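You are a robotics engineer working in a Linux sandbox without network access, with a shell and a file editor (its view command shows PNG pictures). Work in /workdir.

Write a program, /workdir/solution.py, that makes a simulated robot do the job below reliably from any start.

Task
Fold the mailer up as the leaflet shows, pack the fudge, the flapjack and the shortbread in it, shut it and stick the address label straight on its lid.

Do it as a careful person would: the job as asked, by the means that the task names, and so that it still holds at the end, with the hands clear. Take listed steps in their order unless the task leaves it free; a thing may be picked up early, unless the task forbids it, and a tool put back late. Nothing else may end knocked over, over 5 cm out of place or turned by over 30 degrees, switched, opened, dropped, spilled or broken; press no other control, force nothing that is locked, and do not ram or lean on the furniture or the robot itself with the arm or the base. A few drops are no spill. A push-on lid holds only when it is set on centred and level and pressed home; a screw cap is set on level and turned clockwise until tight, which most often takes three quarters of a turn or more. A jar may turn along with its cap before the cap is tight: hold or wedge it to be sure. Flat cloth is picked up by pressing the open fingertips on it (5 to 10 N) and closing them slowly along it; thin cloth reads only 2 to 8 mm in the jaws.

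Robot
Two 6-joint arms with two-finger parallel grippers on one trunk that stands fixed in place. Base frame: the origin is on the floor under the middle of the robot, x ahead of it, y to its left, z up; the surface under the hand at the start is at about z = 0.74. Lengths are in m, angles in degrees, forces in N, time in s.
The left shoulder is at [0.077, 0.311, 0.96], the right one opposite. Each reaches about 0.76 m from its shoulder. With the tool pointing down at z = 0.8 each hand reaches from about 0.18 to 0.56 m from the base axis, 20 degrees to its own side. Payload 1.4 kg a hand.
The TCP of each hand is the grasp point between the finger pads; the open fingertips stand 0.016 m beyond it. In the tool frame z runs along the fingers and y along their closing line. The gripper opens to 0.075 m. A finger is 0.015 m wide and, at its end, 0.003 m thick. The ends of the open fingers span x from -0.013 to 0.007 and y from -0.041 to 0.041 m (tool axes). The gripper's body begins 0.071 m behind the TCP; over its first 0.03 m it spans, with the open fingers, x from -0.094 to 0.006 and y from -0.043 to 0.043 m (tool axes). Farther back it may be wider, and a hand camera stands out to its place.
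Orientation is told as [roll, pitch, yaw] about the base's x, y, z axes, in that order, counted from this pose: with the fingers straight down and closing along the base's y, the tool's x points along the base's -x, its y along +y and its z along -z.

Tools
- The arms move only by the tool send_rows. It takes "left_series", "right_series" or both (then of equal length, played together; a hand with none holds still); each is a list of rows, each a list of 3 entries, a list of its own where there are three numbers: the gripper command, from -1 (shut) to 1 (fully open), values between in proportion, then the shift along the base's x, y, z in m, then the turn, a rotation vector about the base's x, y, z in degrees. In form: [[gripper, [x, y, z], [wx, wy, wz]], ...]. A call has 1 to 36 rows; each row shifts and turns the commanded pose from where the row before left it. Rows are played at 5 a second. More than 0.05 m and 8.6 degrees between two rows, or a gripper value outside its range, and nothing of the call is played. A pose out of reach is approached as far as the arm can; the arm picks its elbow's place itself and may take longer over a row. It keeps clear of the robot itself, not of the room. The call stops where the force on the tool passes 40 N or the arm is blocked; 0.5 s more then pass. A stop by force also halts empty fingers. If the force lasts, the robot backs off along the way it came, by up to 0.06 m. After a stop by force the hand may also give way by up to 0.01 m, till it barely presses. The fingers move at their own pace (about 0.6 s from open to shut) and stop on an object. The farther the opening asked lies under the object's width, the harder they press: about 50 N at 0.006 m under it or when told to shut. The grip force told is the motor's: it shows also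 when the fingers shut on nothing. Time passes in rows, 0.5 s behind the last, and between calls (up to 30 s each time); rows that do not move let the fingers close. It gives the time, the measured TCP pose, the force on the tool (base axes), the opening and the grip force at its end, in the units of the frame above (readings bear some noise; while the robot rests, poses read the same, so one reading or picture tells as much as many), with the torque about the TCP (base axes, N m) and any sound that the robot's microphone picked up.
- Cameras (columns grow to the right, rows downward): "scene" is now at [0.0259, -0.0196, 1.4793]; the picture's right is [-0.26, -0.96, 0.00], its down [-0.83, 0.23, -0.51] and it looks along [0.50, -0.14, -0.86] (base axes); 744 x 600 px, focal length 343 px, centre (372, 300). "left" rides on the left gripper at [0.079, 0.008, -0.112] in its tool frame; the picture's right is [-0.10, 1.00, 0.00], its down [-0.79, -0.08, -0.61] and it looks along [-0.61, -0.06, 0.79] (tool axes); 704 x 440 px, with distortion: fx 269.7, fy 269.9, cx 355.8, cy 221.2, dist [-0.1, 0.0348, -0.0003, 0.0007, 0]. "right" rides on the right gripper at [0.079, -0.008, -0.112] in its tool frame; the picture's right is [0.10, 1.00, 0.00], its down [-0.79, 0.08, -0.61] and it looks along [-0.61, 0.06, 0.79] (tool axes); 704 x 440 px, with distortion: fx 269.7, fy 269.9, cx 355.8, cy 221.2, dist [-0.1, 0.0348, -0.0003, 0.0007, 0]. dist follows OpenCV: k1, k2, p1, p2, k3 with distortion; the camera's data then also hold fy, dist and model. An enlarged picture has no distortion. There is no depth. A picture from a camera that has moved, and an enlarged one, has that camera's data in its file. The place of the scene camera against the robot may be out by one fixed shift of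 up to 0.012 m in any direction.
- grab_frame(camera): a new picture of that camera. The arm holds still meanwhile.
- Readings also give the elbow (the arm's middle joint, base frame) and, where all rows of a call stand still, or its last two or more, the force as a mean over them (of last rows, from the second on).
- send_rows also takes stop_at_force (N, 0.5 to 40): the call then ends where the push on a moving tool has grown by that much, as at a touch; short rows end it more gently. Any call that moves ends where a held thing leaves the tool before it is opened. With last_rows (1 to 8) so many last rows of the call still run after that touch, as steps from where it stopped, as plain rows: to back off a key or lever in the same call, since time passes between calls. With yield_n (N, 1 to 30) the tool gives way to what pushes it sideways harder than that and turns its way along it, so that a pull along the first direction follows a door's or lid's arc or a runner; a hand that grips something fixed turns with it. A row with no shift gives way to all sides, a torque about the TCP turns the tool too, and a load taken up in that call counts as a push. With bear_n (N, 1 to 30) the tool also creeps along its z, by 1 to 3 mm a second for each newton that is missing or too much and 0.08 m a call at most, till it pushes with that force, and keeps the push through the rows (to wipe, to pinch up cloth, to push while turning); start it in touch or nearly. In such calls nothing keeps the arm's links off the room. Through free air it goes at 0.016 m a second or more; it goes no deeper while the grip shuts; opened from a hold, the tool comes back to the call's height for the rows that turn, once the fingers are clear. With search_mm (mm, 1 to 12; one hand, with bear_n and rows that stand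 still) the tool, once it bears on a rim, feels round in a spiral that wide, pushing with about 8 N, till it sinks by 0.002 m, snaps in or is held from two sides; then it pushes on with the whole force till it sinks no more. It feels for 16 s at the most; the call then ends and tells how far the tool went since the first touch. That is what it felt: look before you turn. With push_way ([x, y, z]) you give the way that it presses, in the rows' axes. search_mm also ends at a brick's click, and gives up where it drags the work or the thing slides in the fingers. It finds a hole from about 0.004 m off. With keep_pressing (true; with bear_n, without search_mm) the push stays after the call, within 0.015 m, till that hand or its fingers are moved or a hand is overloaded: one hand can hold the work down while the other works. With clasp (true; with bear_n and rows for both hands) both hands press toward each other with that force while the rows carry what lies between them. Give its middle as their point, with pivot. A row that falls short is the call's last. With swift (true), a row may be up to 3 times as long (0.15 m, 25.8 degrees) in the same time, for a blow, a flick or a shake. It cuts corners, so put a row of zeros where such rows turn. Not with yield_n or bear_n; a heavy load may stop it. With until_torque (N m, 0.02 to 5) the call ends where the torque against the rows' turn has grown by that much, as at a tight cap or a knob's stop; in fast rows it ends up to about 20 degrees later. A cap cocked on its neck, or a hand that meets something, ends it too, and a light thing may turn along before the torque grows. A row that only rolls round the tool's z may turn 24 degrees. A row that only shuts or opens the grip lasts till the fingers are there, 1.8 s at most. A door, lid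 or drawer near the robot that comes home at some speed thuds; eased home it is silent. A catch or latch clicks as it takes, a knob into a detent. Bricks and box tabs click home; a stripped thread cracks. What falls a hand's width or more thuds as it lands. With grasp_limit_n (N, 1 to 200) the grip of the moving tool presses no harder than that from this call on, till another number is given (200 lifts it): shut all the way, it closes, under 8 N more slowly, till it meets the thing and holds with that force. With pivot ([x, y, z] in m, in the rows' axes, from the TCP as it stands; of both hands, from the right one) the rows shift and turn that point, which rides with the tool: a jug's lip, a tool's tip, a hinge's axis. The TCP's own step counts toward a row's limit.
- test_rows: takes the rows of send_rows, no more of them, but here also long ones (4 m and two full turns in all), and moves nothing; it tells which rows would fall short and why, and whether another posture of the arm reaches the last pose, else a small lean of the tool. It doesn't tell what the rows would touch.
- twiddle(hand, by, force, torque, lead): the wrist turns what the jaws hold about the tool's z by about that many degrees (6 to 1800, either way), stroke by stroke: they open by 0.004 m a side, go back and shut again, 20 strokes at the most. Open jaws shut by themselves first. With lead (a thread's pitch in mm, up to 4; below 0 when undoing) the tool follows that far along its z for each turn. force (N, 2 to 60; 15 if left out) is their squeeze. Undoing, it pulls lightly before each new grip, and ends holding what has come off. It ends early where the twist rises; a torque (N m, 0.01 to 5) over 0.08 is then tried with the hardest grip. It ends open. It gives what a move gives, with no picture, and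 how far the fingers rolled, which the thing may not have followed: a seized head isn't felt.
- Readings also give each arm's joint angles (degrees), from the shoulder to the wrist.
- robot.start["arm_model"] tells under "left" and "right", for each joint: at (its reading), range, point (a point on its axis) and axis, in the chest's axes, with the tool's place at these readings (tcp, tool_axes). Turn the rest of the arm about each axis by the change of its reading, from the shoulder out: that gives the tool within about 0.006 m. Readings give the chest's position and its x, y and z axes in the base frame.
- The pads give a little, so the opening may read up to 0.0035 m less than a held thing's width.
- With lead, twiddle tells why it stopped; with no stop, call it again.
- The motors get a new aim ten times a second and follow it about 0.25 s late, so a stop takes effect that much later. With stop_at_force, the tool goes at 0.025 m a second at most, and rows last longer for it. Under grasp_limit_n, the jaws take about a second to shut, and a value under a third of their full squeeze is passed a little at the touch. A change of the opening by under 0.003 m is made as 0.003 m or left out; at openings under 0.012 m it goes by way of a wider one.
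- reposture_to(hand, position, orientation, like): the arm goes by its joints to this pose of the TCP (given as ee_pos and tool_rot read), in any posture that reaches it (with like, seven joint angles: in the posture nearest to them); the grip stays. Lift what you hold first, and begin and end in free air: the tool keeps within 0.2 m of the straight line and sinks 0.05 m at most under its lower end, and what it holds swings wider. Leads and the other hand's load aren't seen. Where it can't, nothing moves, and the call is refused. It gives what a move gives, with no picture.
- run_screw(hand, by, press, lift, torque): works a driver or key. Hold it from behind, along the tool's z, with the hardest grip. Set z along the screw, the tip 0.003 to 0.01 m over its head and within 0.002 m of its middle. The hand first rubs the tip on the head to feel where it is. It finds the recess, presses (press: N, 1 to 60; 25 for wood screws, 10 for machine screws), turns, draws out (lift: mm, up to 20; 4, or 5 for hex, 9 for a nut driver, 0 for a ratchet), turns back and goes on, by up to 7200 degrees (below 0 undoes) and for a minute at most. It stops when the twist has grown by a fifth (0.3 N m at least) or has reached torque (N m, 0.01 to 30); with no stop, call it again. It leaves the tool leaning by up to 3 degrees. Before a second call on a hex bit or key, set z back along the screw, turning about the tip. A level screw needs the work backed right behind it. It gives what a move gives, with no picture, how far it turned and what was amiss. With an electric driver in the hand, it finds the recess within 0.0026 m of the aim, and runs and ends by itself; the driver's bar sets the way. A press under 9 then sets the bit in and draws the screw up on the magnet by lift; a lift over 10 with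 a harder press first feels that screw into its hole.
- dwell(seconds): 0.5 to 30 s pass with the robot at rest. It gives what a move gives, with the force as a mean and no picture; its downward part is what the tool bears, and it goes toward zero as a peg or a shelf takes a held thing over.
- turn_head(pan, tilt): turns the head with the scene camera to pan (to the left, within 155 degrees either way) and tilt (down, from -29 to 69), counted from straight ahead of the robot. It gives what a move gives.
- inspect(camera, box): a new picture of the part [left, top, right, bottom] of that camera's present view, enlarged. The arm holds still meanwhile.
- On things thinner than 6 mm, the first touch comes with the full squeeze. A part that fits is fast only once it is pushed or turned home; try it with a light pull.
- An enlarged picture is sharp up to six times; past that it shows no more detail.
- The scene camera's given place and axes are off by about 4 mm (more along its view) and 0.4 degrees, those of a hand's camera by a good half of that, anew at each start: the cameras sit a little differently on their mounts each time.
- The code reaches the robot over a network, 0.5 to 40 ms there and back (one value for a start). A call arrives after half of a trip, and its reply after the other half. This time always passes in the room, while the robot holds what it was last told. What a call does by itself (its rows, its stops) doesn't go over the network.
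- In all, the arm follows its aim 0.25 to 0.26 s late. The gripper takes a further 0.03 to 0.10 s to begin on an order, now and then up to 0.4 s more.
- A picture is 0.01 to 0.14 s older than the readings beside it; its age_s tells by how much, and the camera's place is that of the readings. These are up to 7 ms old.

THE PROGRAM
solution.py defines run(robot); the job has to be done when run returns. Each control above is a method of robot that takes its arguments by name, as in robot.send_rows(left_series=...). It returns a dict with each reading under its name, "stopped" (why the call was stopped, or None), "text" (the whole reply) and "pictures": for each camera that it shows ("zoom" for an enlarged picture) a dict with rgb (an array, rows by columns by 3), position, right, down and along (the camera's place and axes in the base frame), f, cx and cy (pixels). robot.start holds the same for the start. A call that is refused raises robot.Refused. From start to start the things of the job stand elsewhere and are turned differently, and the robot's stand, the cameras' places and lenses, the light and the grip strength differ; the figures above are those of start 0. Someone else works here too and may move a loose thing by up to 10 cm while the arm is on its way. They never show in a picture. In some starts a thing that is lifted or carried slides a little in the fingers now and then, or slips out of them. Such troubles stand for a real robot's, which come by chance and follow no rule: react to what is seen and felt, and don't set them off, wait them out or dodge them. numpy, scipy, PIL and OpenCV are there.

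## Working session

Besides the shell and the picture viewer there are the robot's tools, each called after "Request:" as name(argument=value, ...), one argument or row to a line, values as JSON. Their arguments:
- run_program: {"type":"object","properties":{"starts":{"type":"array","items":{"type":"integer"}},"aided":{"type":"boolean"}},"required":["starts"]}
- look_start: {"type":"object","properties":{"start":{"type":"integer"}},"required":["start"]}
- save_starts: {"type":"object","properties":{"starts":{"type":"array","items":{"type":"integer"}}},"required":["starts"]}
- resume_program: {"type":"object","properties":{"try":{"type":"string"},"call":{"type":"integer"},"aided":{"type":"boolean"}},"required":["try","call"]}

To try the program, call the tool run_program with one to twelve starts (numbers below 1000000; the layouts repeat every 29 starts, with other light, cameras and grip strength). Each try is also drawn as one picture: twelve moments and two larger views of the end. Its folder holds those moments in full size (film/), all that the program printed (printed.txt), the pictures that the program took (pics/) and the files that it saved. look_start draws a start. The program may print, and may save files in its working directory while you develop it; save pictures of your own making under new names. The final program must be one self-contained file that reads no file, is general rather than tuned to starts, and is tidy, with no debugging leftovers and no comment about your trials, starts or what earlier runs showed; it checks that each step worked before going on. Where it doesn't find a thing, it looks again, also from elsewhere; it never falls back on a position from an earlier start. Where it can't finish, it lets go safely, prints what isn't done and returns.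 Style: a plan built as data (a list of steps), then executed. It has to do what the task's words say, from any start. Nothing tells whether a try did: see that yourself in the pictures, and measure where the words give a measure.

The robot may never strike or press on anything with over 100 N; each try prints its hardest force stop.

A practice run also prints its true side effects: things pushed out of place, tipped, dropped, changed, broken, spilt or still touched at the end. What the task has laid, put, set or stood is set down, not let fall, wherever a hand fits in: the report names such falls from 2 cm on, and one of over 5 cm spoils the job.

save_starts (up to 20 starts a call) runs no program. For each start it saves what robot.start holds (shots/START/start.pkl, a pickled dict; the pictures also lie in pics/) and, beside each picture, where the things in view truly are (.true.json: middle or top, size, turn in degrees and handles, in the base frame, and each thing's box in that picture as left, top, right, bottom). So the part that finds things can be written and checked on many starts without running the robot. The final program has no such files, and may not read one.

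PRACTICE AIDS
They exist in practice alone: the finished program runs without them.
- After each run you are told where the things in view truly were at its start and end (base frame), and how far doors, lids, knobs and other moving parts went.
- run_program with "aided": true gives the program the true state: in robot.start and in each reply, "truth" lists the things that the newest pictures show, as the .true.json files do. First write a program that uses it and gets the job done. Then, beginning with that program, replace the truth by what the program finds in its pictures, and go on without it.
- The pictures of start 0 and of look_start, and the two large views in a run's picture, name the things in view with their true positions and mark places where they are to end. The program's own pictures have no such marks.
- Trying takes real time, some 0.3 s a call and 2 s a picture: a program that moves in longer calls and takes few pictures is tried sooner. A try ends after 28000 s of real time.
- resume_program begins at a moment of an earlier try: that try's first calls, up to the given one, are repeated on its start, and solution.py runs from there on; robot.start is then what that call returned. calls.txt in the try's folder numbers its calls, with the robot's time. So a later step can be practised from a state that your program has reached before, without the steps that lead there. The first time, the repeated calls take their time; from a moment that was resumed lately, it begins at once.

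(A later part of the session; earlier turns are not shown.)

```bash
cd /workdir && cat src/b_vis.py && cat src/dev.py
```

```text
# ---------------------------------------------------------------- the mailer's shape
CARD = 3.0
TABLE = 740.0
FRONT, BACK = -61.3, 61.3


def mirrored(half):
    return half + [(-x, y) for x, y in reversed(half)]


def blank_panels():
    """name: (parent, hinge point, direction from the hinge outward, outline), all as the blank lies flat."""
    notch = [(10 * cos(a), -130 + 10 * sin(a)) for a in (0, 30, 60, 80)]
    corner = [(62.3 + 20 * cos(a), 292 + 20 * sin(a)) for a in (0, 30, 60, 90)]
    panels = {
        'base': (None, (0, 0), (0, 1), mirrored([(98.3, -61.3), (98.3, 61.3)])),
        'front': ('base', (0, -61.3), (0, -1), mirrored([(95, -61.3), (95, -130)] + notch)),
        'back': ('base', (0, 61.3), (0, 1), mirrored([(95, 61.3), (95, 131)])),
        'lid': ('back', (0, 131), (0, 1), mirrored([(86.8, 131), (86.8, 249.4)])),
        'flap': ('lid', (0, 249.4), (0, 1), mirrored([(82.3, 249.4)] + corner)),
    }
    ear = [(95, 128.5), (130.6, 124.5), (152.9, 112), (152.9, 67), (149.4, 63.5), (95, 63.5)]
    wing = [(86.8, 242.5), (146.8, 221), (146.8, 183.5), (134, 165), (121.6, 149.3), (106.7, 138), (94.3, 134), (86.8, 134)]
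    for side, s in (('R', 1), ('L', -1)):
        for name, parent, x, outline in (
                ('fear', 'front', 95, [(u, -v) for u, v in ear]), ('bear', 'back', 95, ear), ('wing', 'lid', 86.8, wing),
                ('outer', 'base', 98.3, [(98.3, -62.5), (167.3, -62.5), (167.3, 62.5), (98.3, 62.5)]),
                ('top', 'outer' + side, 167.3, [(167.3, -61), (174.2, -61), (174.2, 61), (167.3, 61)]),
                ('inner', 'top' + side, 174.2, [(174.2, -58.8), (241.5, -55.8), (241.5, 55.8), (174.2, 58.8)])):
            panels[name + side] = (parent, (s * x, 0), (s, 0), [(s * u, v) for u, v in outline])
    return panels


PANELS = blank_panels()
NAMES = list(PANELS)
FLAT = dict.fromkeys(NAMES[1:] + ['z', 'roll', 'pitch'], 0.)
SLOTS = [[(sx * x, sy * y) for x, y in ((89.4, 19.6), (94.3, 19.6), (94.3, 44.9), (89.4, 44.9))] for sx in (1, -1) for sy in (1, -1)]


def panel_masks():
    masks = np.zeros((len(NAMES), 700, 700), np.uint8)
    for mask, name in zip(masks, NAMES):
        cv2.fillPoly(mask, [np.int32((np.array(PANELS[name][3]) + 350) * 16)], 1, shift=4)
    return masks


MASKS = panel_masks()


def edge_samples(step=7.0):
    """Points on the cut edges and creases: panel, place on the flat blank, outward normal, and the crease's child panel (-1: cut)."""
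    rows = []
    for k, name in enumerate(NAMES):
        for hole, outline in enumerate([PANELS[name][3]] + (SLOTS if name == 'base' else [])):
            outline = np.array(outline, float)
            sense = np.sign(cv2.contourArea(np.float32(outline), True)) * (-1 if hole else 1)
            for a, b in zip(outline, np.roll(outline, -1, 0)):
                length = np.linalg.norm(b - a)
                normal = sense * V(b[1] - a[1], a[0] - b[0]) / length
                count = max(1, round(length / step))
                for u in (np.arange(count) + .5) / count:
                    p = a + u * (b - a)
                    x, y = np.int32(np.round(p + normal * 1.5 + 350))
                    joined = [j for j in np.flatnonzero(MASKS[:, y, x]) if j != k and not hole
                              and (PANELS[NAMES[j]][0] == name or PANELS[name][0] == NAMES[j])]
                    rows.append((k, *p, *normal, max(joined[0], k) if joined else -1))
    rows = np.array(rows)
    zero = np.zeros((len(rows), 1))
    return rows[:, 0].astype(int), np.c_[rows[:, 1:3], zero], np.c_[rows[:, 3:5], zero], rows[:, 5].astype(int)


EDGE_PANEL, EDGE_POINT, EDGE_NORMAL, EDGE_CREASE = edge_samples()


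def place_panels(box):
    """Rotation and shift of every panel in the base frame. A box is its place, its roll, its pitch on the front crease and its crease angles."""
    turn, pitch = spin(Z, box['yaw']) @ spin(Y, box['roll']), spin(X, box['pitch'])
    Rs, ts = [turn @ pitch], [V(box['x'], box['y'], TABLE + box['z']) + turn @ (Z * CARD / 2 + (Y - pitch @ Y) * FRONT)]
    for name in NAMES[1:]:
        parent, (hx, hy), (ox, oy), _ = PANELS[name]
        j, hinge, fold = NAMES.index(parent), V(hx, hy, 0), spin((oy, -ox, 0), box[name])
        Rs.append(Rs[j] @ fold)
        ts.append(ts[j] + Rs[j] @ (hinge - fold @ hinge))
    return np.array(Rs), np.array(ts)


def first_hit(Rs, ts, eye, rays):
    """Distance along each ray to the nearest panel, and that panel."""
    e = np.einsum('kji,kj->ki', Rs, eye - ts)[:, None]
    d = np.einsum('kji,nj->kni', Rs, rays)
    far = -e[..., 2] / np.where(abs(d[..., 2]) < 1e-6, 1e-6, d[..., 2])
    xy = np.clip(np.round(e[..., :2] + far[..., None] * d[..., :2] + 350), 0, 699).astype(int)
    far[(far < 0) | (MASKS[np.arange(len(Rs))[:, None], xy[..., 1], xy[..., 0]] == 0)] = np.inf
    return far.min(0), far.argmin(0)


# ---------------------------------------------------------------- pictures
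class View:
    """A picture with its camera; lengths in mm."""

    def __init__(self, pic):
        self.eye = np.array(pic['position']) * 1e3
        u, _, w = np.linalg.svd(np.array([pic['right'], pic['down'], pic['along']], float))
        self.R = u @ w
        self.f = V(pic['f'], pic.get('fy') or pic['f'])
        self.centre = V(pic['cx'], pic['cy']) - .5
        self.dist = pic['dist'] if pic.get('dist') is not None else [0] * 5
        self.rgb = np.asarray(pic['rgb'])
        c = np.log(cv2.GaussianBlur(np.float32(self.rgb), (0, 0), .7) + 6)
        self.light, self.warm = c @ np.float32([.35, .5, .15]), c[..., 0] - c[..., 2]

    def project(self, points, shift=np.zeros(6)):
        d = (points - self.eye - shift[:3]) @ (self.R @ Rw(shift[3:]).T).T
        z = np.maximum(d[..., 2], 1)
        x, y = np.clip(d[..., 0] / z, -5, 5), np.clip(d[..., 1] / z, -5, 5)
        k1, k2, p1, p2, k3 = self.dist
        r2 = x * x + y * y
        s = 1 + r2 * (k1 + r2 * (k2 + r2 * k3))
        return np.stack([x * s + 2 * p1 * x * y + p2 * (r2 + 2 * x * x), y * s + p1 * (r2 + 2 * y * y) + 2 * p2 * x * y], -1) * self.f + self.centre

    def move(self, shift):
        self.eye, self.R = self.eye + shift[:3], self.R @ Rw(shift[3:]).T

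    def inside(self, uv, margin=4):
        return (uv > margin).all(-1) & (uv < V(*self.rgb.shape[1::-1]) - margin - 1).all(-1)

    def sample(self, image, uv):
        uv = np.float32(uv).reshape(len(uv), -1, 2)
        return cv2.remap(image, uv[..., 0], uv[..., 1], cv2.INTER_LINEAR, borderMode=cv2.BORDER_REPLICATE)


def visible_edges(view, box):
    """The edge samples that the view can see: index, place on the panel, and what sort of mark each makes."""
    Rs, ts = place_panels(box)
    R, t = Rs[EDGE_PANEL], ts[EDGE_PANEL]
    p = np.einsum('nij,nj->ni', R, EDGE_POINT) + t
    out = np.einsum('nij,nj->ni', R, EDGE_NORMAL)
    ray = p - view.eye
    far = np.linalg.norm(ray, axis=1)
    ray /= far[:, None]
    across = np.cross(np.cross(R[:, :, 2], out), ray)
    across *= (np.sign((across * out).sum(1)) / np.linalg.norm(across, axis=1).clip(1e-6))[:, None]
    bend = np.array([0] + [abs(box[n]) for n in NAMES[1:]] + [999])[EDGE_CREASE]
    front = np.sign(-(ray * R[:, :, 2]).sum(1))
    lift = np.where(bend == 999, np.sign((across * R[:, :, 2]).sum(1)), front) * CARD / 2
    inner_far, inner = first_hit(Rs, ts, view.eye, ray - across * (2 / far)[:, None])
    outer_far, _ = first_hit(Rs, ts, view.eye, ray + across * (4 / far)[:, None])
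    good = (inner == EDGE_PANEL) & np.isfinite(inner_far) & (abs((ray * R[:, :, 2]).sum(1)) > .12) & view.inside(view.project(p))
    good &= (bend > 12) | (EDGE_CREASE == EDGE_PANEL)
    kind = np.where(bend <= 12, 2, np.isfinite(outer_far) * 1)
    return np.flatnonzero(good), (EDGE_POINT + lift[:, None] * Z)[good], across[good], kind[good]


def edge_evidence(view, uv, normal, kind, reach):
    """How much each place along each sample's normal looks like that sample's edge."""
    steps = np.arange(-reach - 8, reach + 9)
    along = np.c_[-normal[:, 1], normal[:, 0]]
    grid = uv[:, None, None] + steps[:, None] * normal[:, None, None] + V(-3, -1.5, 0, 1.5, 3)[:, None, None] * along[:, None, None]
    light, warm = (view.sample(image, grid).reshape(grid.shape[:3]).mean(1) for image in (view.light, view.warm))

    def mean(profile, a, b):
        return sum(profile[:, 8 + k:len(steps) - 8 + k] for k in range(a, b + 1)) / (b - a + 1)

    def soft(x):
        return x * x / (1 + x * x)

    sharp = abs(mean(light, 1, 2) - mean(light, -2, -1) - .3 * (mean(light, 4, 5) - mean(light, -5, -4)))
    tint = mean(warm, 1, 4) - mean(warm, -4, -1)
    groove = np.minimum(mean(light, 5, 7), mean(light, -7, -5)) - mean(light, -1, 1)
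    card = mean(warm, -6, -3)
    usual = np.median(card[:, reach][card[:, reach] > .25]) if (card[:, reach] > .25).any() else .5
    clear = (np.minimum(card, mean(warm, 5, 8)) > usual - .3) & (card < usual + .25)
    score = np.choose(kind[:, None], [.75 * soft(np.maximum(tint, 0) / .09) + .35 * soft(sharp / .08), .8 * soft(sharp / .07), .5 * soft(np.maximum(groove, 0) / .035)])
    raw = np.choose(kind[:, None], [np.maximum(tint, 0) / .09 + .5 * sharp / .08, sharp / .07, groove])
    peak = np.ones_like(score, bool)
    peak[:, 1:-1] = (raw[:, 1:-1] >= raw[:, :-2]) & (raw[:, 1:-1] >= raw[:, 2:])
    peak[:, [0, -1]] = False
    a, b, c = np.roll(raw, 1, 1), raw, np.roll(raw, -1, 1)
    place = steps[8:-8] + np.clip(.5 * (a - c) / np.minimum(a - 2 * b + c, -1e-9), -.5, .5)
    return score * clear * peak, place, clear[:, reach]


CAMERA = ('ex', 'ey', 'ez', 'wx', 'wy', 'wz')


def fit(view, box, slack, widths=(10, 6, 3, 1.5, 1.2)):
    """Pulls the model onto the picture's edges. slack: how far each free number may be off. Gives the box, the camera's shift, the share of edges found and each number's doubt."""
    keys, sigma = list(slack), V(*slack.values())
    x = np.zeros(len(keys))

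    def state(x):
        change = dict(zip(keys, x))
        return {k: v + change.get(k, 0) for k, v in box.items()}, V(*[change.get(k, 0) for k in CAMERA])

    def places(x, index, local):
        moved, shift = state(x)
        Rs, ts = place_panels(moved)
        return np.einsum('nij,nj->ni', Rs[EDGE_PANEL[index]], local) + ts[EDGE_PANEL[index]], shift

    for width in widths:
        moved, shift = state(x)
        seen = copy.copy(view)
        seen.move(shift)
        index, local, across, kind = visible_edges(seen, moved)
        if len(index) < 10:
            return moved, shift, 0., dict(slack)
        p, _ = places(x, index, local)
        uv = seen.project(p)
        tangent = seen.project(p + np.cross(across, p - seen.eye) / 300) - uv
        normal = np.c_[-tangent[:, 1], tangent[:, 0]] / np.linalg.norm(tangent, axis=1).clip(1e-9)[:, None]
        normal *= np.sign(((seen.project(p + across) - uv) * normal).sum(1))[:, None]
        score, place, clear = edge_evidence(view, uv, normal, kind, int(3 * width) + 2)
        J = np.array([((view.project(*places(x + e * .1, index, local)) - uv) * normal).sum(1) / .1 for e in np.eye(len(x))]).T
        dx = np.zeros(len(x))
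        for _ in range(8):
            w = score ** 2 * np.exp(-.5 * ((place - (J @ dx)[:, None]) / width) ** 2)
            total = w.sum(1)
            aim, trust = (w * place).sum(1) / (total + 1e-9), total / (total + .08)
            H = J.T @ (J * trust[:, None]) / (4 * width ** 2) + np.diag(sigma ** -2)
            dx = np.linalg.solve(H, J.T @ (trust * aim) / (4 * width ** 2) - x / sigma ** 2)
        x += dx
    return (*state(x), trust[clear].sum() / max(clear.sum(), 30), dict(zip(keys, np.sqrt(np.diag(np.linalg.inv(H))))))


def plan_view(view, image, height, step=4):
    """The picture as seen from straight above, at that height: the image, and the base-frame place of each cell."""
    places = np.stack(np.meshgrid(np.arange(60, 900, step), np.arange(-700, 700, step), [height], indexing='ij'), -1)[:, :, 0].astype(float)
    uv = view.project(places)
    return np.where(view.inside(uv, 0), view.sample(image, uv), 0), places


def search_blank(view):
    """The place and turn at which the flat blank best covers the card-coloured part of the table."""
    warm, places = plan_view(view, view.warm, TABLE + CARD)
    wood = np.percentile(warm[(warm > .35) & (abs(places[..., 1]) < 450)], 70)
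    card, table = (np.float32(np.exp(-((warm - level) / .12) ** 2)) for level in (wood - .27, wood))
    card, table = (cv2.copyMakeBorder(image, 90, 90, 90, 90, cv2.BORDER_CONSTANT) for image in (card, table))
    best = -np.inf, None
    for yaw in range(-141, -38, 3):
        shape = np.zeros((181, 181), np.float32)
        for *_, outline in PANELS.values():
            cv2.fillPoly(shape, [np.int32((np.array(outline) @ spin(Z, yaw)[:2, :2].T / 4 + 90)[:, ::-1] * 16)], 1, shift=4)
        rim = cv2.dilate(shape, np.ones((13, 13))) - shape
        score = cv2.matchTemplate(card - table, shape - 1.5 * rim, cv2.TM_CCORR)
        cell = np.unravel_index(score.argmax(), score.shape)
        if score[cell] > best[0]:
            best = score[cell], dict(x=places[cell][0], y=places[cell][1], yaw=float(yaw))
    return best[1]


# ---------------------------------------------------------------- the sweets and the label
SWEET = V(90, 48, 16)
BOARD = 8.0
LABEL = V(90, 60, 0)
FEEDER = V(118, 120, 75)
# For each carton, the mix of log red, green and blue that sets it off from wood, card and white, and by how much.
TINTS = {'fudge': (V(1, -2, 1), .23), 'flapjack': (V(-.7, 1.7, -1), .19), 'shortbread': (V(-1, .7, .3), .37)}
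Found = namedtuple('Found', 'middle way misfit')


class Plan:
    """Part of a picture as seen from straight above, at one height."""

    def __init__(self, view, centre, radius, height, step=1.5):
        steps = np.arange(-radius, radius, step)
        self.view, self.step = view, step
        self.places = np.stack(np.meshgrid(centre[0] + steps, centre[1] + steps, [height], indexing='ij'), -1)[:, :, 0]
        uv = view.project(self.places)
        self.seen = view.inside(uv, 1) & ((self.places - view.eye) @ view.R[2] > 20)
        self.logs = np.log(cv2.GaussianBlur(view.sample(np.float32(view.rgb), uv), (0, 0), 1) + 6)
        self.wood = self.seen & (self.logs @ V(1, 0, -1) > .3)

    def over_wood(self, mix):
        """By how much each cell exceeds the table's wood in that mix of log red, green and blue."""
        return (self.logs - (np.median(self.logs[self.wood], 0) if self.wood.any() else 0)) @ mix

    def blocks(self, mask, size):
        """The patches of the mask that are outlined like a block of that size with its top at this height; the best first."""
        mask = cv2.morphologyEx(cv2.morphologyEx(np.uint8(mask & self.seen), cv2.MORPH_OPEN, np.ones((2, 2))), cv2.MORPH_CLOSE, np.ones((5, 5)))
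        directions = np.array([(cos(a), sin(a)) for a in range(0, 360, 10)])
        A, yaws = np.c_[directions, np.ones(len(directions))], np.arange(0, 180, .5)
        reaches = np.array([abs(directions @ spin(Z, yaw)[:2, :2]) @ size[:2] / 2 for yaw in yaws]).T
        top, eye, found = self.places[0, 0, 2], self.view.eye, []
        for outline in cv2.findContours(mask, cv2.RETR_EXTERNAL, cv2.CHAIN_APPROX_NONE)[0]:
            if .55 < cv2.contourArea(cv2.convexHull(outline)) * self.step ** 2 / size[0] / size[1] < 2.5:
                points = self.places[outline[:, 0, 1], outline[:, 0, 0], :2]
                foot = (eye[:2] - points.mean(0)) * size[2] / (eye[2] - top + size[2])
                rest = ((points @ directions.T).max(0) - np.maximum(directions @ foot, 0))[:, None] - reaches
                x = np.linalg.lstsq(A, rest, rcond=None)[0]
                misfit = np.hypot(np.std(rest - A @ x, 0), (x[2] + 1) / 2)
                k = misfit.argmin()
                found.append(Found(V(x[0, k], x[1, k], top - size[2] / 2), V(cos(yaws[k]), sin(yaws[k]), 0), misfit[k]))
        return sorted((each for each in found if each.misfit < 3.5), key=lambda each: each.misfit)


def find_sweet(view, name, centre, radius, floor):
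    plan, (mix, contrast) = Plan(view, centre, radius, floor + SWEET[2]), TINTS[name]
    return next(iter(plan.blocks((plan.over_wood(mix) > contrast) & (plan.logs.max(-1) > np.log(50)), SWEET)), None)


def find_label(view, centre, radius, height):
    """The white label, with its way pointing from the robot. Its print is filled in, and the feeder's thin bright bar is left out."""
    plan = Plan(view, centre, radius, height)
    white = cv2.morphologyEx(np.uint8((plan.over_wood(V(-.5, 0, 1.5)) > .55) & (plan.over_wood(V(1, 0, 0)) > -.3)), cv2.MORPH_CLOSE, np.ones((5, 5)))
    cv2.fillPoly(white, cv2.findContours(white, cv2.RETR_EXTERNAL, cv2.CHAIN_APPROX_NONE)[0], 1)
    for found in plan.blocks(cv2.morphologyEx(white, cv2.MORPH_OPEN, cv2.getStructuringElement(cv2.MORPH_ELLIPSE, (9, 9))) > 0, LABEL):
        return found._replace(way=found.way * np.sign(found.way[0]))
import json, pickle, base64, traceback, time
np.set_printoptions(precision=1, suppress=True, linewidth=220)
LOG = open('log.txt', 'a')
def log(*a): print(*a, file=LOG, flush=True)
TN={'front':'front wall','back':'back wall','lid':'lid','flap':'tuck flap'}
for S_,s_ in(('R','right'),('L','left')):
    for a_,b_ in(('fear','front ear'),('bear','back ear'),('wing','lid wing'),('outer','outer wall'),('top','wall top'),('inner','inner wall')): TN[a_+S_]=s_+' '+b_
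TR={'mailer '+v:k for k,v in TN.items()}
class Spy:
    def __init__(s, robot, n=0): s.r, s.n, s.start, s.Refused, s.T, s.last, s.said = robot, n, robot.start, robot.Refused, {}, None, ''
    def __getattr__(s, name):
        def call(**k):
            r = s.last = getattr(s.r, name)(**k); s.n += 1
            s.seen = r.get('truth') or []
            for x in s.seen: s.T[x['name']] = x
            if 'clock' in r: s.clock = r['clock']
            if 'click' in r.get('text','') or 'thud' in r.get('text',''): log(s.n,'  SOUND',[l for l in r['text'].split('\n') if 'click' in l or 'thud' in l],[k for k in r if 'ound' in k or 'hear' in k])
            if r.get('stopped'): log(s.n, '  STOP', r['stopped'][:70])
            return r
        return call
    def truth(s):
        o = []
        for x in s.seen:
            if x['name'] == 'mailer': o.append('M(%d %d %d|%g t%g)' % (*(np.array(x['centre']) * 1e3 - [0, 0, 741]).round(), x['yaw'], x['tilt']))
            elif x['name'] in TINTS and 'mailer' in s.T:
                m = s.T['mailer']; v = (np.array(x['centre']) - m['centre']) * 1e3 @ spin(Z, m['yaw'])
                if norm(v) < 150: o.append('%s(%.0f %.0f %.0f|%.0f t%g)' % (x['name'][:3], *v, (x['yaw'] - m['yaw']) % 180 - 90, x.get('tilt', 0)))
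            elif x['name'] == 'address label': o.append('LAB(%d %d %d|%g t%g)' % (*(np.array(x['centre']) * 1e3).round(), x['yaw'], x['tilt']) + str(x.get('foot_top_z')))
            elif 'now' in x and abs(x['now']) > 1.5: o.append('%s=%.0f' % (TR.get(x['name'], x['name']), x['now']))
        d = {x['name']: x for x in s.seen}
        if 'mailer back wall' not in d and 'mailer lid' in d and 'mailer' in d and abs(d['mailer lid']['now']) < 8:
            m = d['mailer']; v = (np.array(d['mailer lid']['centre']) - m['centre']) * 1e3
            o.append('back~%.0f' % atan(v[2], v @ spin(Z, m['yaw']) @ Y - BACK))
        return ' '.join(o)
def brief(b): return '(%.1f %.1f|%.1f) ' % (b['x'], b['y'], b['yaw']) + ' '.join('%s=%.0f' % (k, b[k]) for k in FLAT if abs(b[k]) > 1.5)
_fit = fit
def fit(view, box, slack, *a, **k):
    r = _fit(view, box, slack, *a, **k)
    if 'ex' not in slack and not QUIET: log('   fit', brief(r[0]), 'q%.2f' % r[2], ' '.join('%s~%.1f' % kv for kv in r[3].items() if kv[1] > 1.5))
    return r
class Dev(Job):
    quiet = False
    def move(s, paths, *a, **k):
        import sys
        f = sys._getframe(1); s.robot.r.tag = tag = '%s:%d' % (f.f_code.co_name, f.f_lineno)
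        try: return Job.move(s, paths, *a, **k)
        finally:
            r = s.robot.last; M = s.frame.R if s.box else np.eye(3)
            extra = [l[:160] for l in r['text'].split('\n') if l and not l.startswith(('left_', 'right_', 'chest', 'head', 'stopped', 'clock', 'left joints', 'right joints'))]
            o = []
            for h in paths:
                a = s.arm[h]; m = -a.miss()
                o.append(f"{h[0]} {m[:3] @ M}{m[3:] @ M} F{(a.force @ M).round().astype(int)} w{a.width:.1f}/{r[h + '_grasp_force']:.0f}")
                if LAG: o.append('lag%s' % np.round(arm_shape(h, *a.told)[0] - arm_shape(h, *a.read)[0], 2).tolist() + str(arm_shape(h, *a.read)[0].round().astype(int)))
            if tag.split(':')[0] not in ('park', 'calibrate') or extra or LAG: log(s.robot.n, '%.0fs' % r['clock'], tag, *o, *extra, s.robot.truth())
            if f.f_code.co_name in PEEK and s.box:
                cam = PEEK[f.f_code.co_name]
                if cam == 'scene': Job.zoom(s, s.frame.origin + s.frame.R @ V(0, 20, 40), 200)
                else: s.robot.grab_frame(camera=cam if cam in SIDE else list(paths)[0])
    def zoom(s, *a):
        v = Job.zoom(s, *a); log(s.robot.n, '  zoom', s.robot.truth()); return v
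    def wait(s, t): Job.wait(s, t); log(s.robot.n, 'wait', t, s.robot.truth())
    def calibrate(s):
        Job.calibrate(s)
        log('cal', *[(a.offsets, a.mount) for a in s.arm.values()], s.scene_shift, brief(s.box))
    def save(s, name):
        d = {k: v for k, v in s.__dict__.items() if k not in ('robot', 'arm', 'overview')}
        d['arm'] = {h: dict(a.__dict__, aim=tuple(a.aim)) for h, a in s.arm.items()}
        d['grips'] = {h: (p, tuple(a)) for h, (p, a) in s.grips.items()}
        d['blocks'] = [tuple(b) for b in s.blocks]
        d['overview'] = {k: v for k, v in s.overview.items() if k != 'rgb'}
        pickle.dump((s.robot.n, d), open('state_%s.pkl' % name, 'wb')); log('== saved', name, 'at call', s.robot.n, '%.0fs' % s.robot.clock, s.robot.truth())
    def load(s, blob):
        s.robot.n, d = pickle.loads(base64.b64decode(blob))
        for h, a in d.pop('arm').items(): s.arm[h].__dict__.update(a, aim=Aim(*a['aim']))
        s.__dict__.update(d); s.blocks = [Block(*b) for b in s.blocks]; s.box = dict(FLAT, **s.box); s.grips = {h: (p, Aim(*a)) for h, (p, a) in s.grips.items()}; s.overview['rgb'] = np.zeros((600, 744, 3), np.uint8)
LAG = QUIET = False
PEEK = {}
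LAST = 99
for _n in ('find_sweet', 'find_label'):
    def _w(f, n):
        def g(*a):
            r = f(*a); log('   ', n, a[1] if n == 'find_sweet' else '', r and (r.middle, round(float(atan(r.way[1], r.way[0]))), round(float(r.misfit), 1))); return r
        return g
    globals()[_n] = _w(globals()[_n], _n)
def steps(g, first):
    for k, (what, step, *details) in enumerate(PLAN):
        if not first <= k <= LAST: continue
        def spied(job, *d):
            try: step(job, *d)
            except Exception as e: log('!! step', k, what, [(f.name, f.lineno) for f in traceback.extract_tb(e.__traceback__)][1:], repr(e)[:200]); raise
        if not attempt(g, what, spied, *details): return log('GAVE UP at', k)
        g.save('%02d' % k)
def run(robot):
    g = DEV(Spy(robot))
    try:
        if STATE: g.load(STATE)
        main(g)
    except Exception:
        import sys; e = sys.exc_info(); log('EXC', [(f.name, f.lineno) for f in traceback.extract_tb(e[2])], repr(e[1])); print(repr(e[1]))
def main(g): steps(g, FIRST)
DEV = Dev
```

```bash
cd /workdir && ./sm 072 && cat lf && cat lq && ls runs | tail -20
```

```text
# 072_start0
  == 00 29 26s M(452 -91 0|-61 t0) 
  61   STOP stopped in row 5 (left hand): the held thing left the tool; the comman
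  == 01 65 77s M(445 -94 1|-59 t0) front=49
  == 02 70 91s M(372 -72 3|-91 t2) front=85 back=2
  == 03 82 127s M(371 -71 2|-91 t1) back=64
  == 04 98 173s M(382 -77 0|-90 t0) bearR=-18
  == 05 124 230s M(388 -77 2|-93 t1) front=83 bearR=-18 fearL=80
  !! step 6 roll in the left wall [('roll_side', 1135)] Trouble('the tabs have not clicked into their slots')
  !! step 6 roll in the left wall [('roll_side', 1112), ('hold_front', 967), ('grip_front', 947), ('check_card', 671)] Trouble('the front wall is not in the jaws')
  GAVE UP at 6
# 072_start1
  == 00 29 26s M(474 14 0|-123 t0) 
  60   STOP stopped in row 8 (right hand): the held thing left the tool; the comma
  == 01 64 76s M(464 19 1|-125 t0) front=48
  == 02 69 90s M(381 -3 3|-92 t1) 
  == 03 81 125s M(381 -11 1|-92 t1) back=64
  == 04 103 184s M(389 -22 0|-91 t0) 
  == 05 129 236s M(394 -16 0|-92 t0) bearR=-22 fearL=82
  135   STOP stopped in row 2 (left hand): the held thing left the tool; the comman
  136   STOP stopped in row 5 (left hand): the held thing left the tool; the comman
  == 06 148 270s M(399 -14 1|-92 t1) bearR=-22 
  == 07 169 314s M(386 21 1|-91 t0) fearR=85
  174   STOP stopped in row 5 (right hand): the held thing left the tool; the comma
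  !! step 8 roll in the right wall [('roll_side', 1135)] Trouble('the tabs have not clicked into their slots')
  208   STOP stopped in row 3 (right hand): the force on the tool passed its limit
  !! step 8 roll in the right wall [('roll_side', 1125), ('move', 1519), ('move', 626)] Trouble('the arm was stopped: stopped in row 3 (right hand): the force on the tool passed its limit at 43 N (the readings are from after the sto
  GAVE UP at 8
# 072_start11
  == 00 29 25s M(342 -106 0|-85 t0) 
  82   STOP stopped in row 3 (right hand): the held thing left the tool; the comma
  == 01 86 109s M(358 -98 1|-86 t0) front=48
  == 02 92 120s M(368 -93 0|-90 t0) 
  102   STOP stopped in row 21 (right hand): the force on the tool passed its limit
  !! step 3 raise the back wall [('fold_back', 1014), ('move', 1519), ('move', 626)] Trouble('the arm was stopped: stopped in row 21 (right hand): the force on the tool passed its limit at 40 N (the readings are from after the stop)
  !! step 3 raise the back wall [('fold_back', 996), ('hold_front', 967), ('grip_front', 947), ('check_card', 671)] Trouble('the front wall is not in the jaws')
  GAVE UP at 3
# 072_start2
  == 00 29 26s M(441 -147 0|-88 t0) 
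  54   STOP stopped in row 5 (right hand): the force on the tool passed its limit
  !! step 1 raise the front wall [('raise_front', 912), ('tip_front', 895), ('move', 1519), ('move', 626)] Trouble('the arm was stopped: stopped in row 5 (right hand): the force on the tool passed its limit at 40 N (the readings are
  71   STOP stopped in row 5 (right hand): the held thing left the tool; the comma
  == 01 75 89s M(443 -143 1|-88 t0) front=44
  == 02 81 101s M(374 -112 1|-90 t0) 
  !! step 3 raise the back wall [('fold_back', 1020)] Trouble('the back wall has not stayed up')
  !! step 3 raise the back wall [('fold_back', 996), ('hold_front', 967), ('grip_front', 947), ('check_card', 671)] Trouble('the front wall is not in the jaws')
  GAVE UP at 3
# 072_start3
  == 00 29 26s M(343 -25 0|-63 t0) 
  !! step 1 raise the front wall [('raise_front', 909), ('hover_over_front', 878), ('find_blank', 742)] Trouble('the flat mailer is not to be seen')
  !! step 1 raise the front wall [('raise_front', 909), ('hover_over_front', 878), ('find_blank', 742)] Trouble('the flat mailer is not to be seen')
  GAVE UP at 1
# 072_start4
  == 00 29 26s M(440 -2 0|-61 t0) 
  55   STOP stopped in row 3 (left hand): the held thing left the tool; the comman
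  == 01 59 72s M(431 -6 1|-60 t0) front=49
  == 02 64 85s M(373 -49 3|-90 t2) back=2
  == 03 76 120s M(375 -45 2|-91 t1) back=64
  == 04 93 168s M(378 -49 0|-91 t0) bearR=-23
  == 05 118 219s M(386 -45 2|-91 t1) bearR=-22 fearL=84
  123   STOP stopped in row 5 (left hand): the held thing left the tool; the comman
  124   STOP stopped in row 6 (left hand): the held thing left the tool; the comman
  !! step 6 roll in the left wall [('roll_side', 1135)] Trouble('the tabs have not clicked into their slots')
  !! step 6 roll in the left wall [('roll_side', 1112), ('hold_front', 967), ('grip_front', 947), ('check_card', 671)] Trouble('the front wall is not in the jaws')
  GAVE UP at 6
#!/bin/bash
W=${W:-260} /workdir/lq $1 "$2" | sed -E 's/(fud|fla|sho)\([^)]*\) ?//g; s/(wing[LR]|front|back)[=~](8[6-9]|9[0-2]) ?//g; s/ w0.0\/(39|40)//g'
#!/bin/bash
# lq [run] [regex to drop]: compact log
d=/workdir/runs/$1; [ -d $d ] || d=$(ls -d /workdir/runs/$1* | tail -1); echo $d
sed -E 's/LAB\([^)]*\)\[[^]]*\] ?//; s/(fear[LR]|bear[LR]|outer[LR]|top[LR]|inner[LR])=(87|88|89|90|91|92|93) ?//g; s/stops so far[^N]*N //; s/\[ +/[/g; s/  +/ /g; s/\. / /g; s/\.\]/]/g; s/ t0\)/)/' $d/log.txt | grep -v -E "settle|zoom|SOUND|${2:-zzz}" | cut -c1-${W:-190}
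064_start7
065_start7
066_start0
066_start1
066_start7
067_start0
067_start1
067_start11
067_start8
068_start0
069_start8
070_start8
071_start8
072_start0
072_start1
072_start11
072_start2
072_start3
072_start4
073_start0
```

```bash
cd /workdir && W=230 ./lf 072_start4 'roll_side|SOUND|STOP|!!' | head -40; echo; W=230 ./lf 072_start1 'roll_side|SOUND|STOP|!!' | head -50
```

```text
/workdir/runs/072_start4
 fit (441.3 -5.2|-61.0) q0.69 x~1.7 y~2.0 ez~1.8
cal (array([0.4, 0.3, -0.3, 1.2, 0.3, 0.6]), array([0.2, -1.2, 2 , 0.1, 0 , 0 ])) (array([0.7, 0.1, 0 , -0.6, -1 , -2.3]), array([-0.8, -1.7, 0.4, 0.2, 0.1, 0 ])) [-3.1 0.1 -3.1 -0.3 -0.3 0.6] (438.3 -0.3|-60.3) 
20 24s stand_aside:693 l [-0.9 1.7 1.4][0.1 0.3 0 ] F[2 -5 -4] w0.0/45 r [0.3 -2 0.1][-0.2 -0.2 -0.1] F[-7 0 -5] w0.0/45 M(440 -2 0|-61) 
 find_sweet fudge (array([499.9, 290.9, 756 ]), 96, 1.3)
 find_sweet fudge (array([499.4, 290.3, 756 ]), 96, 0.7)
 find_sweet flapjack (array([585 , 304.1, 756 ]), 99, 1.7)
 find_sweet flapjack (array([584.8, 304.1, 756 ]), 99, 1.2)
 find_sweet shortbread (array([671.2, 318.7, 756 ]), 103, 2.5)
 find_sweet shortbread (array([670.6, 318.3, 756 ]), 102, 1.0)
 find_label (array([481.6, -368.8, 815 ]), 17, 1.0)
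 find_label (array([481.8, -369.3, 815 ]), 17, 0.7)
== saved 00 at call 29 26s M(440 -2 0|-61) 
 fit (438.3 -0.3|-60.3) q0.69 
32 30s hover_over_front:877 l [-0.2 1.1 3.3][-0.2 -0.5 -0 ] F[0 0 1] w75.0/0 M(440 -2 0|-61) 
 fit (438.3 -0.3|-60.3) q0.70 
 fit (437.5 -3.4|-60.2) q0.53 
36 31s tip_front:892 l [0.2 1.5 4 ][-0.1 -0.5 -0.2] F[0 0 1] w75.0/0 M(440 -2 0|-61) 
38 34s tip_front:894 l [1.5 -1.8 0.9][-0.6 -0.3 0.1] F[2 2 19] w74.7/0 M(440 -2 0|-61) 
39 36s tip_front:895 l [1.1 -2.6 0.5][-0.6 -0.2 0.2] F[0 -1 19] w67.2/13 M(439 -2 1|-61) 
40 39s tip_front:898 l [0.1 -1.6 0.3][1.1 0.5 0.1] F[-2 -2 18] w66.8/11 M(439 -2 0|-61) front=13
41 42s tip_front:898 l [-0.3 -2.2 0.4][0.7 0.9 -0 ] F[-2 -2 18] w65.1/10 M(439 -2 0|-61) front=19
42 44s tip_front:898 l [-3.2 -2 0.7][0.8 1.3 -0.9] F[-3 -5 18] w65.0/9 M(439 -2 0|-61) front=50
43 47s tip_front:904 l [-1.5 -0.2 -3.8][-0.2 0.9 -0.2] F[2 1 0] w74.9/0 M(439 -2 1|-61) front=19
 fit (436.1 -4.4|-60.1) front=21 q0.43 
45 48s tip_front:892 l [0.3 -0.3 0.7][0.2 0.1 0.1] F[0 0 2] w74.9/0 M(439 -2 1|-61) front=19
46 50s tip_front:894 l [0.3 -1.9 0.8][-0.7 -0 0.1] F[-1 1 18] w74.8/0 M(439 -2 1|-61) front=19
47 52s tip_front:895 l [0.2 -3 0.6][-0.4 0.5 0.3] F[-2 -1 19] w63.6/15 M(436 -4 1|-60) front=19
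48 55s tip_front:898 l [-3.3 -1.8 1.3][0.9 1 -1.3] F[3 1 17] w59.4/10 M(436 -4 0|-60) front=72
49 58s tip_front:904 l [-1.1 0.6 -3.9][-0.2 0.9 -0.1] F[3 1 0] w75.0/0 M(437 -3 1|-60) front=35
 fit (434.2 -5.4|-59.9) front=34 q0.43 
51 59s tip_front:892 l [1.8 -0.2 0.5][-0.1 -0 -0.1] F[6 1 1] w75.0/0 M(437 -3 1|-60) front=35
53 62s tip_front:894 l [0.5 -1.7 0.6][-0.7 -0.2 0.1] F[2 1 18] w74.9/0 M(436 -3 1|-60) front=34
54 64s tip_front:895 l [0.1 -3.2 0.6][0 -0 0.2] F[3 1 17] w50.2/4 M(430 -7 1|-60) front=40
56 68s tip_front:898 l [-2.8 -3.3 -1.5][0.7 0.5 -1.9] F[1 -2 18] w44.0/0 M(431 -7 0|-60) front=97
57 71s tip_front:904 l [-7.8 -2 -11.8][-0.7 1.8 0.1] F[1 0 -2] w75.0/0 M(431 -6 1|-60) front=49
 fit (427.4 -8.3|-59.5) front=49 q0.43 
59 72s raise_front:914 l [-6.4 -2.4 -10.1][-0.6 1.4 0.1] F[-1 0 -2] w75.0/0 M(431 -6 1|-60) front=49
== saved 01 at call 59 72s M(431 -6 1|-60) front=49
61 78s grip_front:945 r [0.6 0.9 3.2][0.1 -0.2 -0.3] F[1 -2 1] w70.0/0 M(431 -6 1|-60) front=49

/workdir/runs/072_start1
 fit (469.8 16.9|-123.6) q0.69 x~1.6 y~1.8 ez~1.9
cal (array([1 , 0.6, -0.2, 2.8, 1.6, -3.9]), array([-0.6, -1.9, 1.1, 0.2, -0 , 0 ])) (array([1.8, -0.2, 0.5, -0.7, -2.5, -0.6]), array([-2 , -1.9, -1 , -0.1, -0.2, 0 ])) [-1.3 -8 -8 0.2 0.2 1.4] (468.1 19.7|-122.2) 
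20 24s stand_aside:693 l [-1.5 -1.2 0.7][-0.2 0.5 -0.1] F[6 -2 -5] w0.0/43 r [-0.3 0.3 -0.2][0.3 -0.2 0.1] F[-1 -2 -3] M(474 14 0|-123) 
 find_sweet fudge (array([397.1, 298.6, 756 ]), 106, 1.0)
 find_sweet fudge (array([396.6, 298.4, 756 ]), 106, 0.8)
 find_sweet flapjack (array([478.3, 327.5, 756 ]), 108, 1.6)
 find_sweet flapjack (array([478.7, 327.5, 756 ]), 110, 1.2)
 find_sweet shortbread (array([561.5, 357.2, 756 ]), 112, 1.8)
 find_sweet shortbread (array([561.1, 357 , 756 ]), 112, 1.1)
 find_label (array([452 , -283.1, 815 ]), -21, 0.9)
 find_label (array([452 , -283.2, 815 ]), -21, 1.2)
== saved 00 at call 29 26s M(474 14 0|-123) 
 fit (467.9 19.6|-122.3) q0.69 
32 30s hover_over_front:877 r [-1.6 0.2 3.8][-0.3 0.2 -0 ] F[-2 0 0] w75.0/0 M(474 14 0|-123) 
 fit (468.2 19.6|-122.3) q0.69 
 fit (467.7 23.0|-122.3) q0.52 
36 32s tip_front:892 r [-1.4 1.4 2.9][-0.4 0.1 0 ] F[7 -1 2] w75.0/0 M(474 14 0|-123) 
38 34s tip_front:894 r [-0.1 -1.4 0.5][-0.8 0.3 0.1] F[-2 2 19] w74.8/0 M(474 14 0|-123) 
39 36s tip_front:895 r [0.2 -2.3 0.5][-0.6 0.4 0.1] F[-1 0 19] w67.3/12 M(473 15 1|-123) 
40 39s tip_front:898 r [0.6 -1.3 0.4][1.3 -0.3 0.1] F[1 -3 17] w67.1/10 M(473 15 0|-123) front=13
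41 42s tip_front:898 r [1 -0.7 0.4][1.5 -0.6 0.2] F[2 -3 18] w66.8/9 M(473 15 0|-123) front=18
42 44s tip_front:898 r [2.3 -1.5 1.1][1.1 -0.8 0.6] F[1 -2 18] w64.8/14 M(473 15 0|-123) front=50
43 47s tip_front:904 r [2.6 0.8 -4.6][-0.1 -0.4 -0.1] F[-5 1 1] w74.8/0 M(473 14 1|-123) front=19
 fit (466.3 24.1|-122.2) front=21 q0.45 
45 48s tip_front:892 r [-1.8 0.8 2 ][0 0.5 -0.2] F[1 0 2] w74.8/0 M(473 14 1|-123) front=19
49 53s tip_front:894 r [-0.7 -1.9 0.9][-0.5 0 0.3] F[2 0 18] w74.8/0 M(473 14 1|-123) front=19
50 54s tip_front:895 r [-0.4 -3.4 0.6][-0.2 0.2 -0 ] F[8 -3 19] w62.7/14 M(469 15 1|-124) front=17
51 58s tip_front:898 r [3.3 -2.7 2.2][1 -1.3 0.8] F[0 -2 17] w60.3/9 M(469 15 0|-124) front=69
52 60s tip_front:904 r [2 -0.4 -4 ][-0.2 -0.7 0.2] F[-1 0 -1] w75.0/0 M(469 15 1|-124) front=32
 fit (463.2 25.0|-123.4) front=34 q0.45 
54 61s tip_front:892 r [-2.6 -0.2 4.8][0.1 0.2 0.4] F[0 1 2] w75.0/0 M(469 15 1|-124) front=32
58 66s tip_front:894 r [-0.9 -1.2 0.4][-0.8 0.3 -0.1] F[0 1 19] w74.8/0 M(469 15 1|-124) front=32
59 68s tip_front:895 r [-0.6 -3.1 0.3][-0.4 0.4 -0.2] F[6 -2 18] w54.9/11 M(465 18 1|-125) front=34
61 72s tip_front:898 r [1.8 -0.3 -2.8][1.1 -0.9 0.8] F[0 -1 18] w43.5/0 M(464 19 0|-125) front=97
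62 75s tip_front:904 r [3.9 -0 -13.9][0.2 -1.1 0 ] F[-4 1 -2] w75.0/0 M(464 19 1|-125) front=48
 fit (458.8 27.6|-123.4) front=49 q0.46 
64 76s raise_front:914 r [1.8 1.3 -11.5][0.2 -0.5 0 ] F[2 0 -3] w75.0/0 M(464 19 1|-125) front=48
== saved 01 at call 64 76s M(464 19 1|-125) front=48
66 82s grip_front:945 l [-1.4 0.1 3.1][0.1 0.3 0.4] F[-4 8 1] w69.0/0 M(464 19 1|-125) front=48
67 86s grip_front:946 l [-2.4 2.6 9.1][1.2 -0 -0 ] F[0 -4 3] w2.1/56 M(467 19 1|-124) 
68 86s grip_front:951 l [-1.4 0.8 0.9][-0.4 0 0.1] F[0 1 0] w2.1/56 M(467 19 1|-124) 
69 90s slide:984 l [1.3 12.4 4.8][2.7 0 -0.9] F[1 2 2] w2.1/56 M(381 -3 3|-92 t1) 
== saved 02 at call 69 90s M(381 -3 3|-92 t1) 
70 92s slide:984 l [4.7 5.9 5.2][1.3 -0.7 -0.4] F[1 0 1] w2.1/55 M(317 -6 1|-92 t1) 
71 95s fold_back:1004 r [1.3 2.6 -3.1][0.9 -0.4 -0.1] F[0 5 2] w0.0/43 M(317 -5 1|-92) 
72 97s fold_back:1005 r [2.3 1.6 2.2][0.8 -0.6 -0 ] F[0 1 16] w0.0/43 M(317 -5 1|-92) 
73 100s fold_back:1006 l [-5.3 0.5 1.4][0.9 0.3 -1.5] F[-3 -6 0] w2.1/56 M(381 -5 62|-94 t89) front=12 
74 101s fold_back:1009 l [-4.8 0.9 0.7][0.3 0.3 -1.6] F[0 0 13] w2.2/56 M(381 -5 62|-94 t90) front=11 
75 103s fold_back:1010 r [-0.3 -2 -7.6][-0.2 -0.1 0.1] F[0 -2 -3] w0.0/43 M(381 -5 62|-94 t90) front=11
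```

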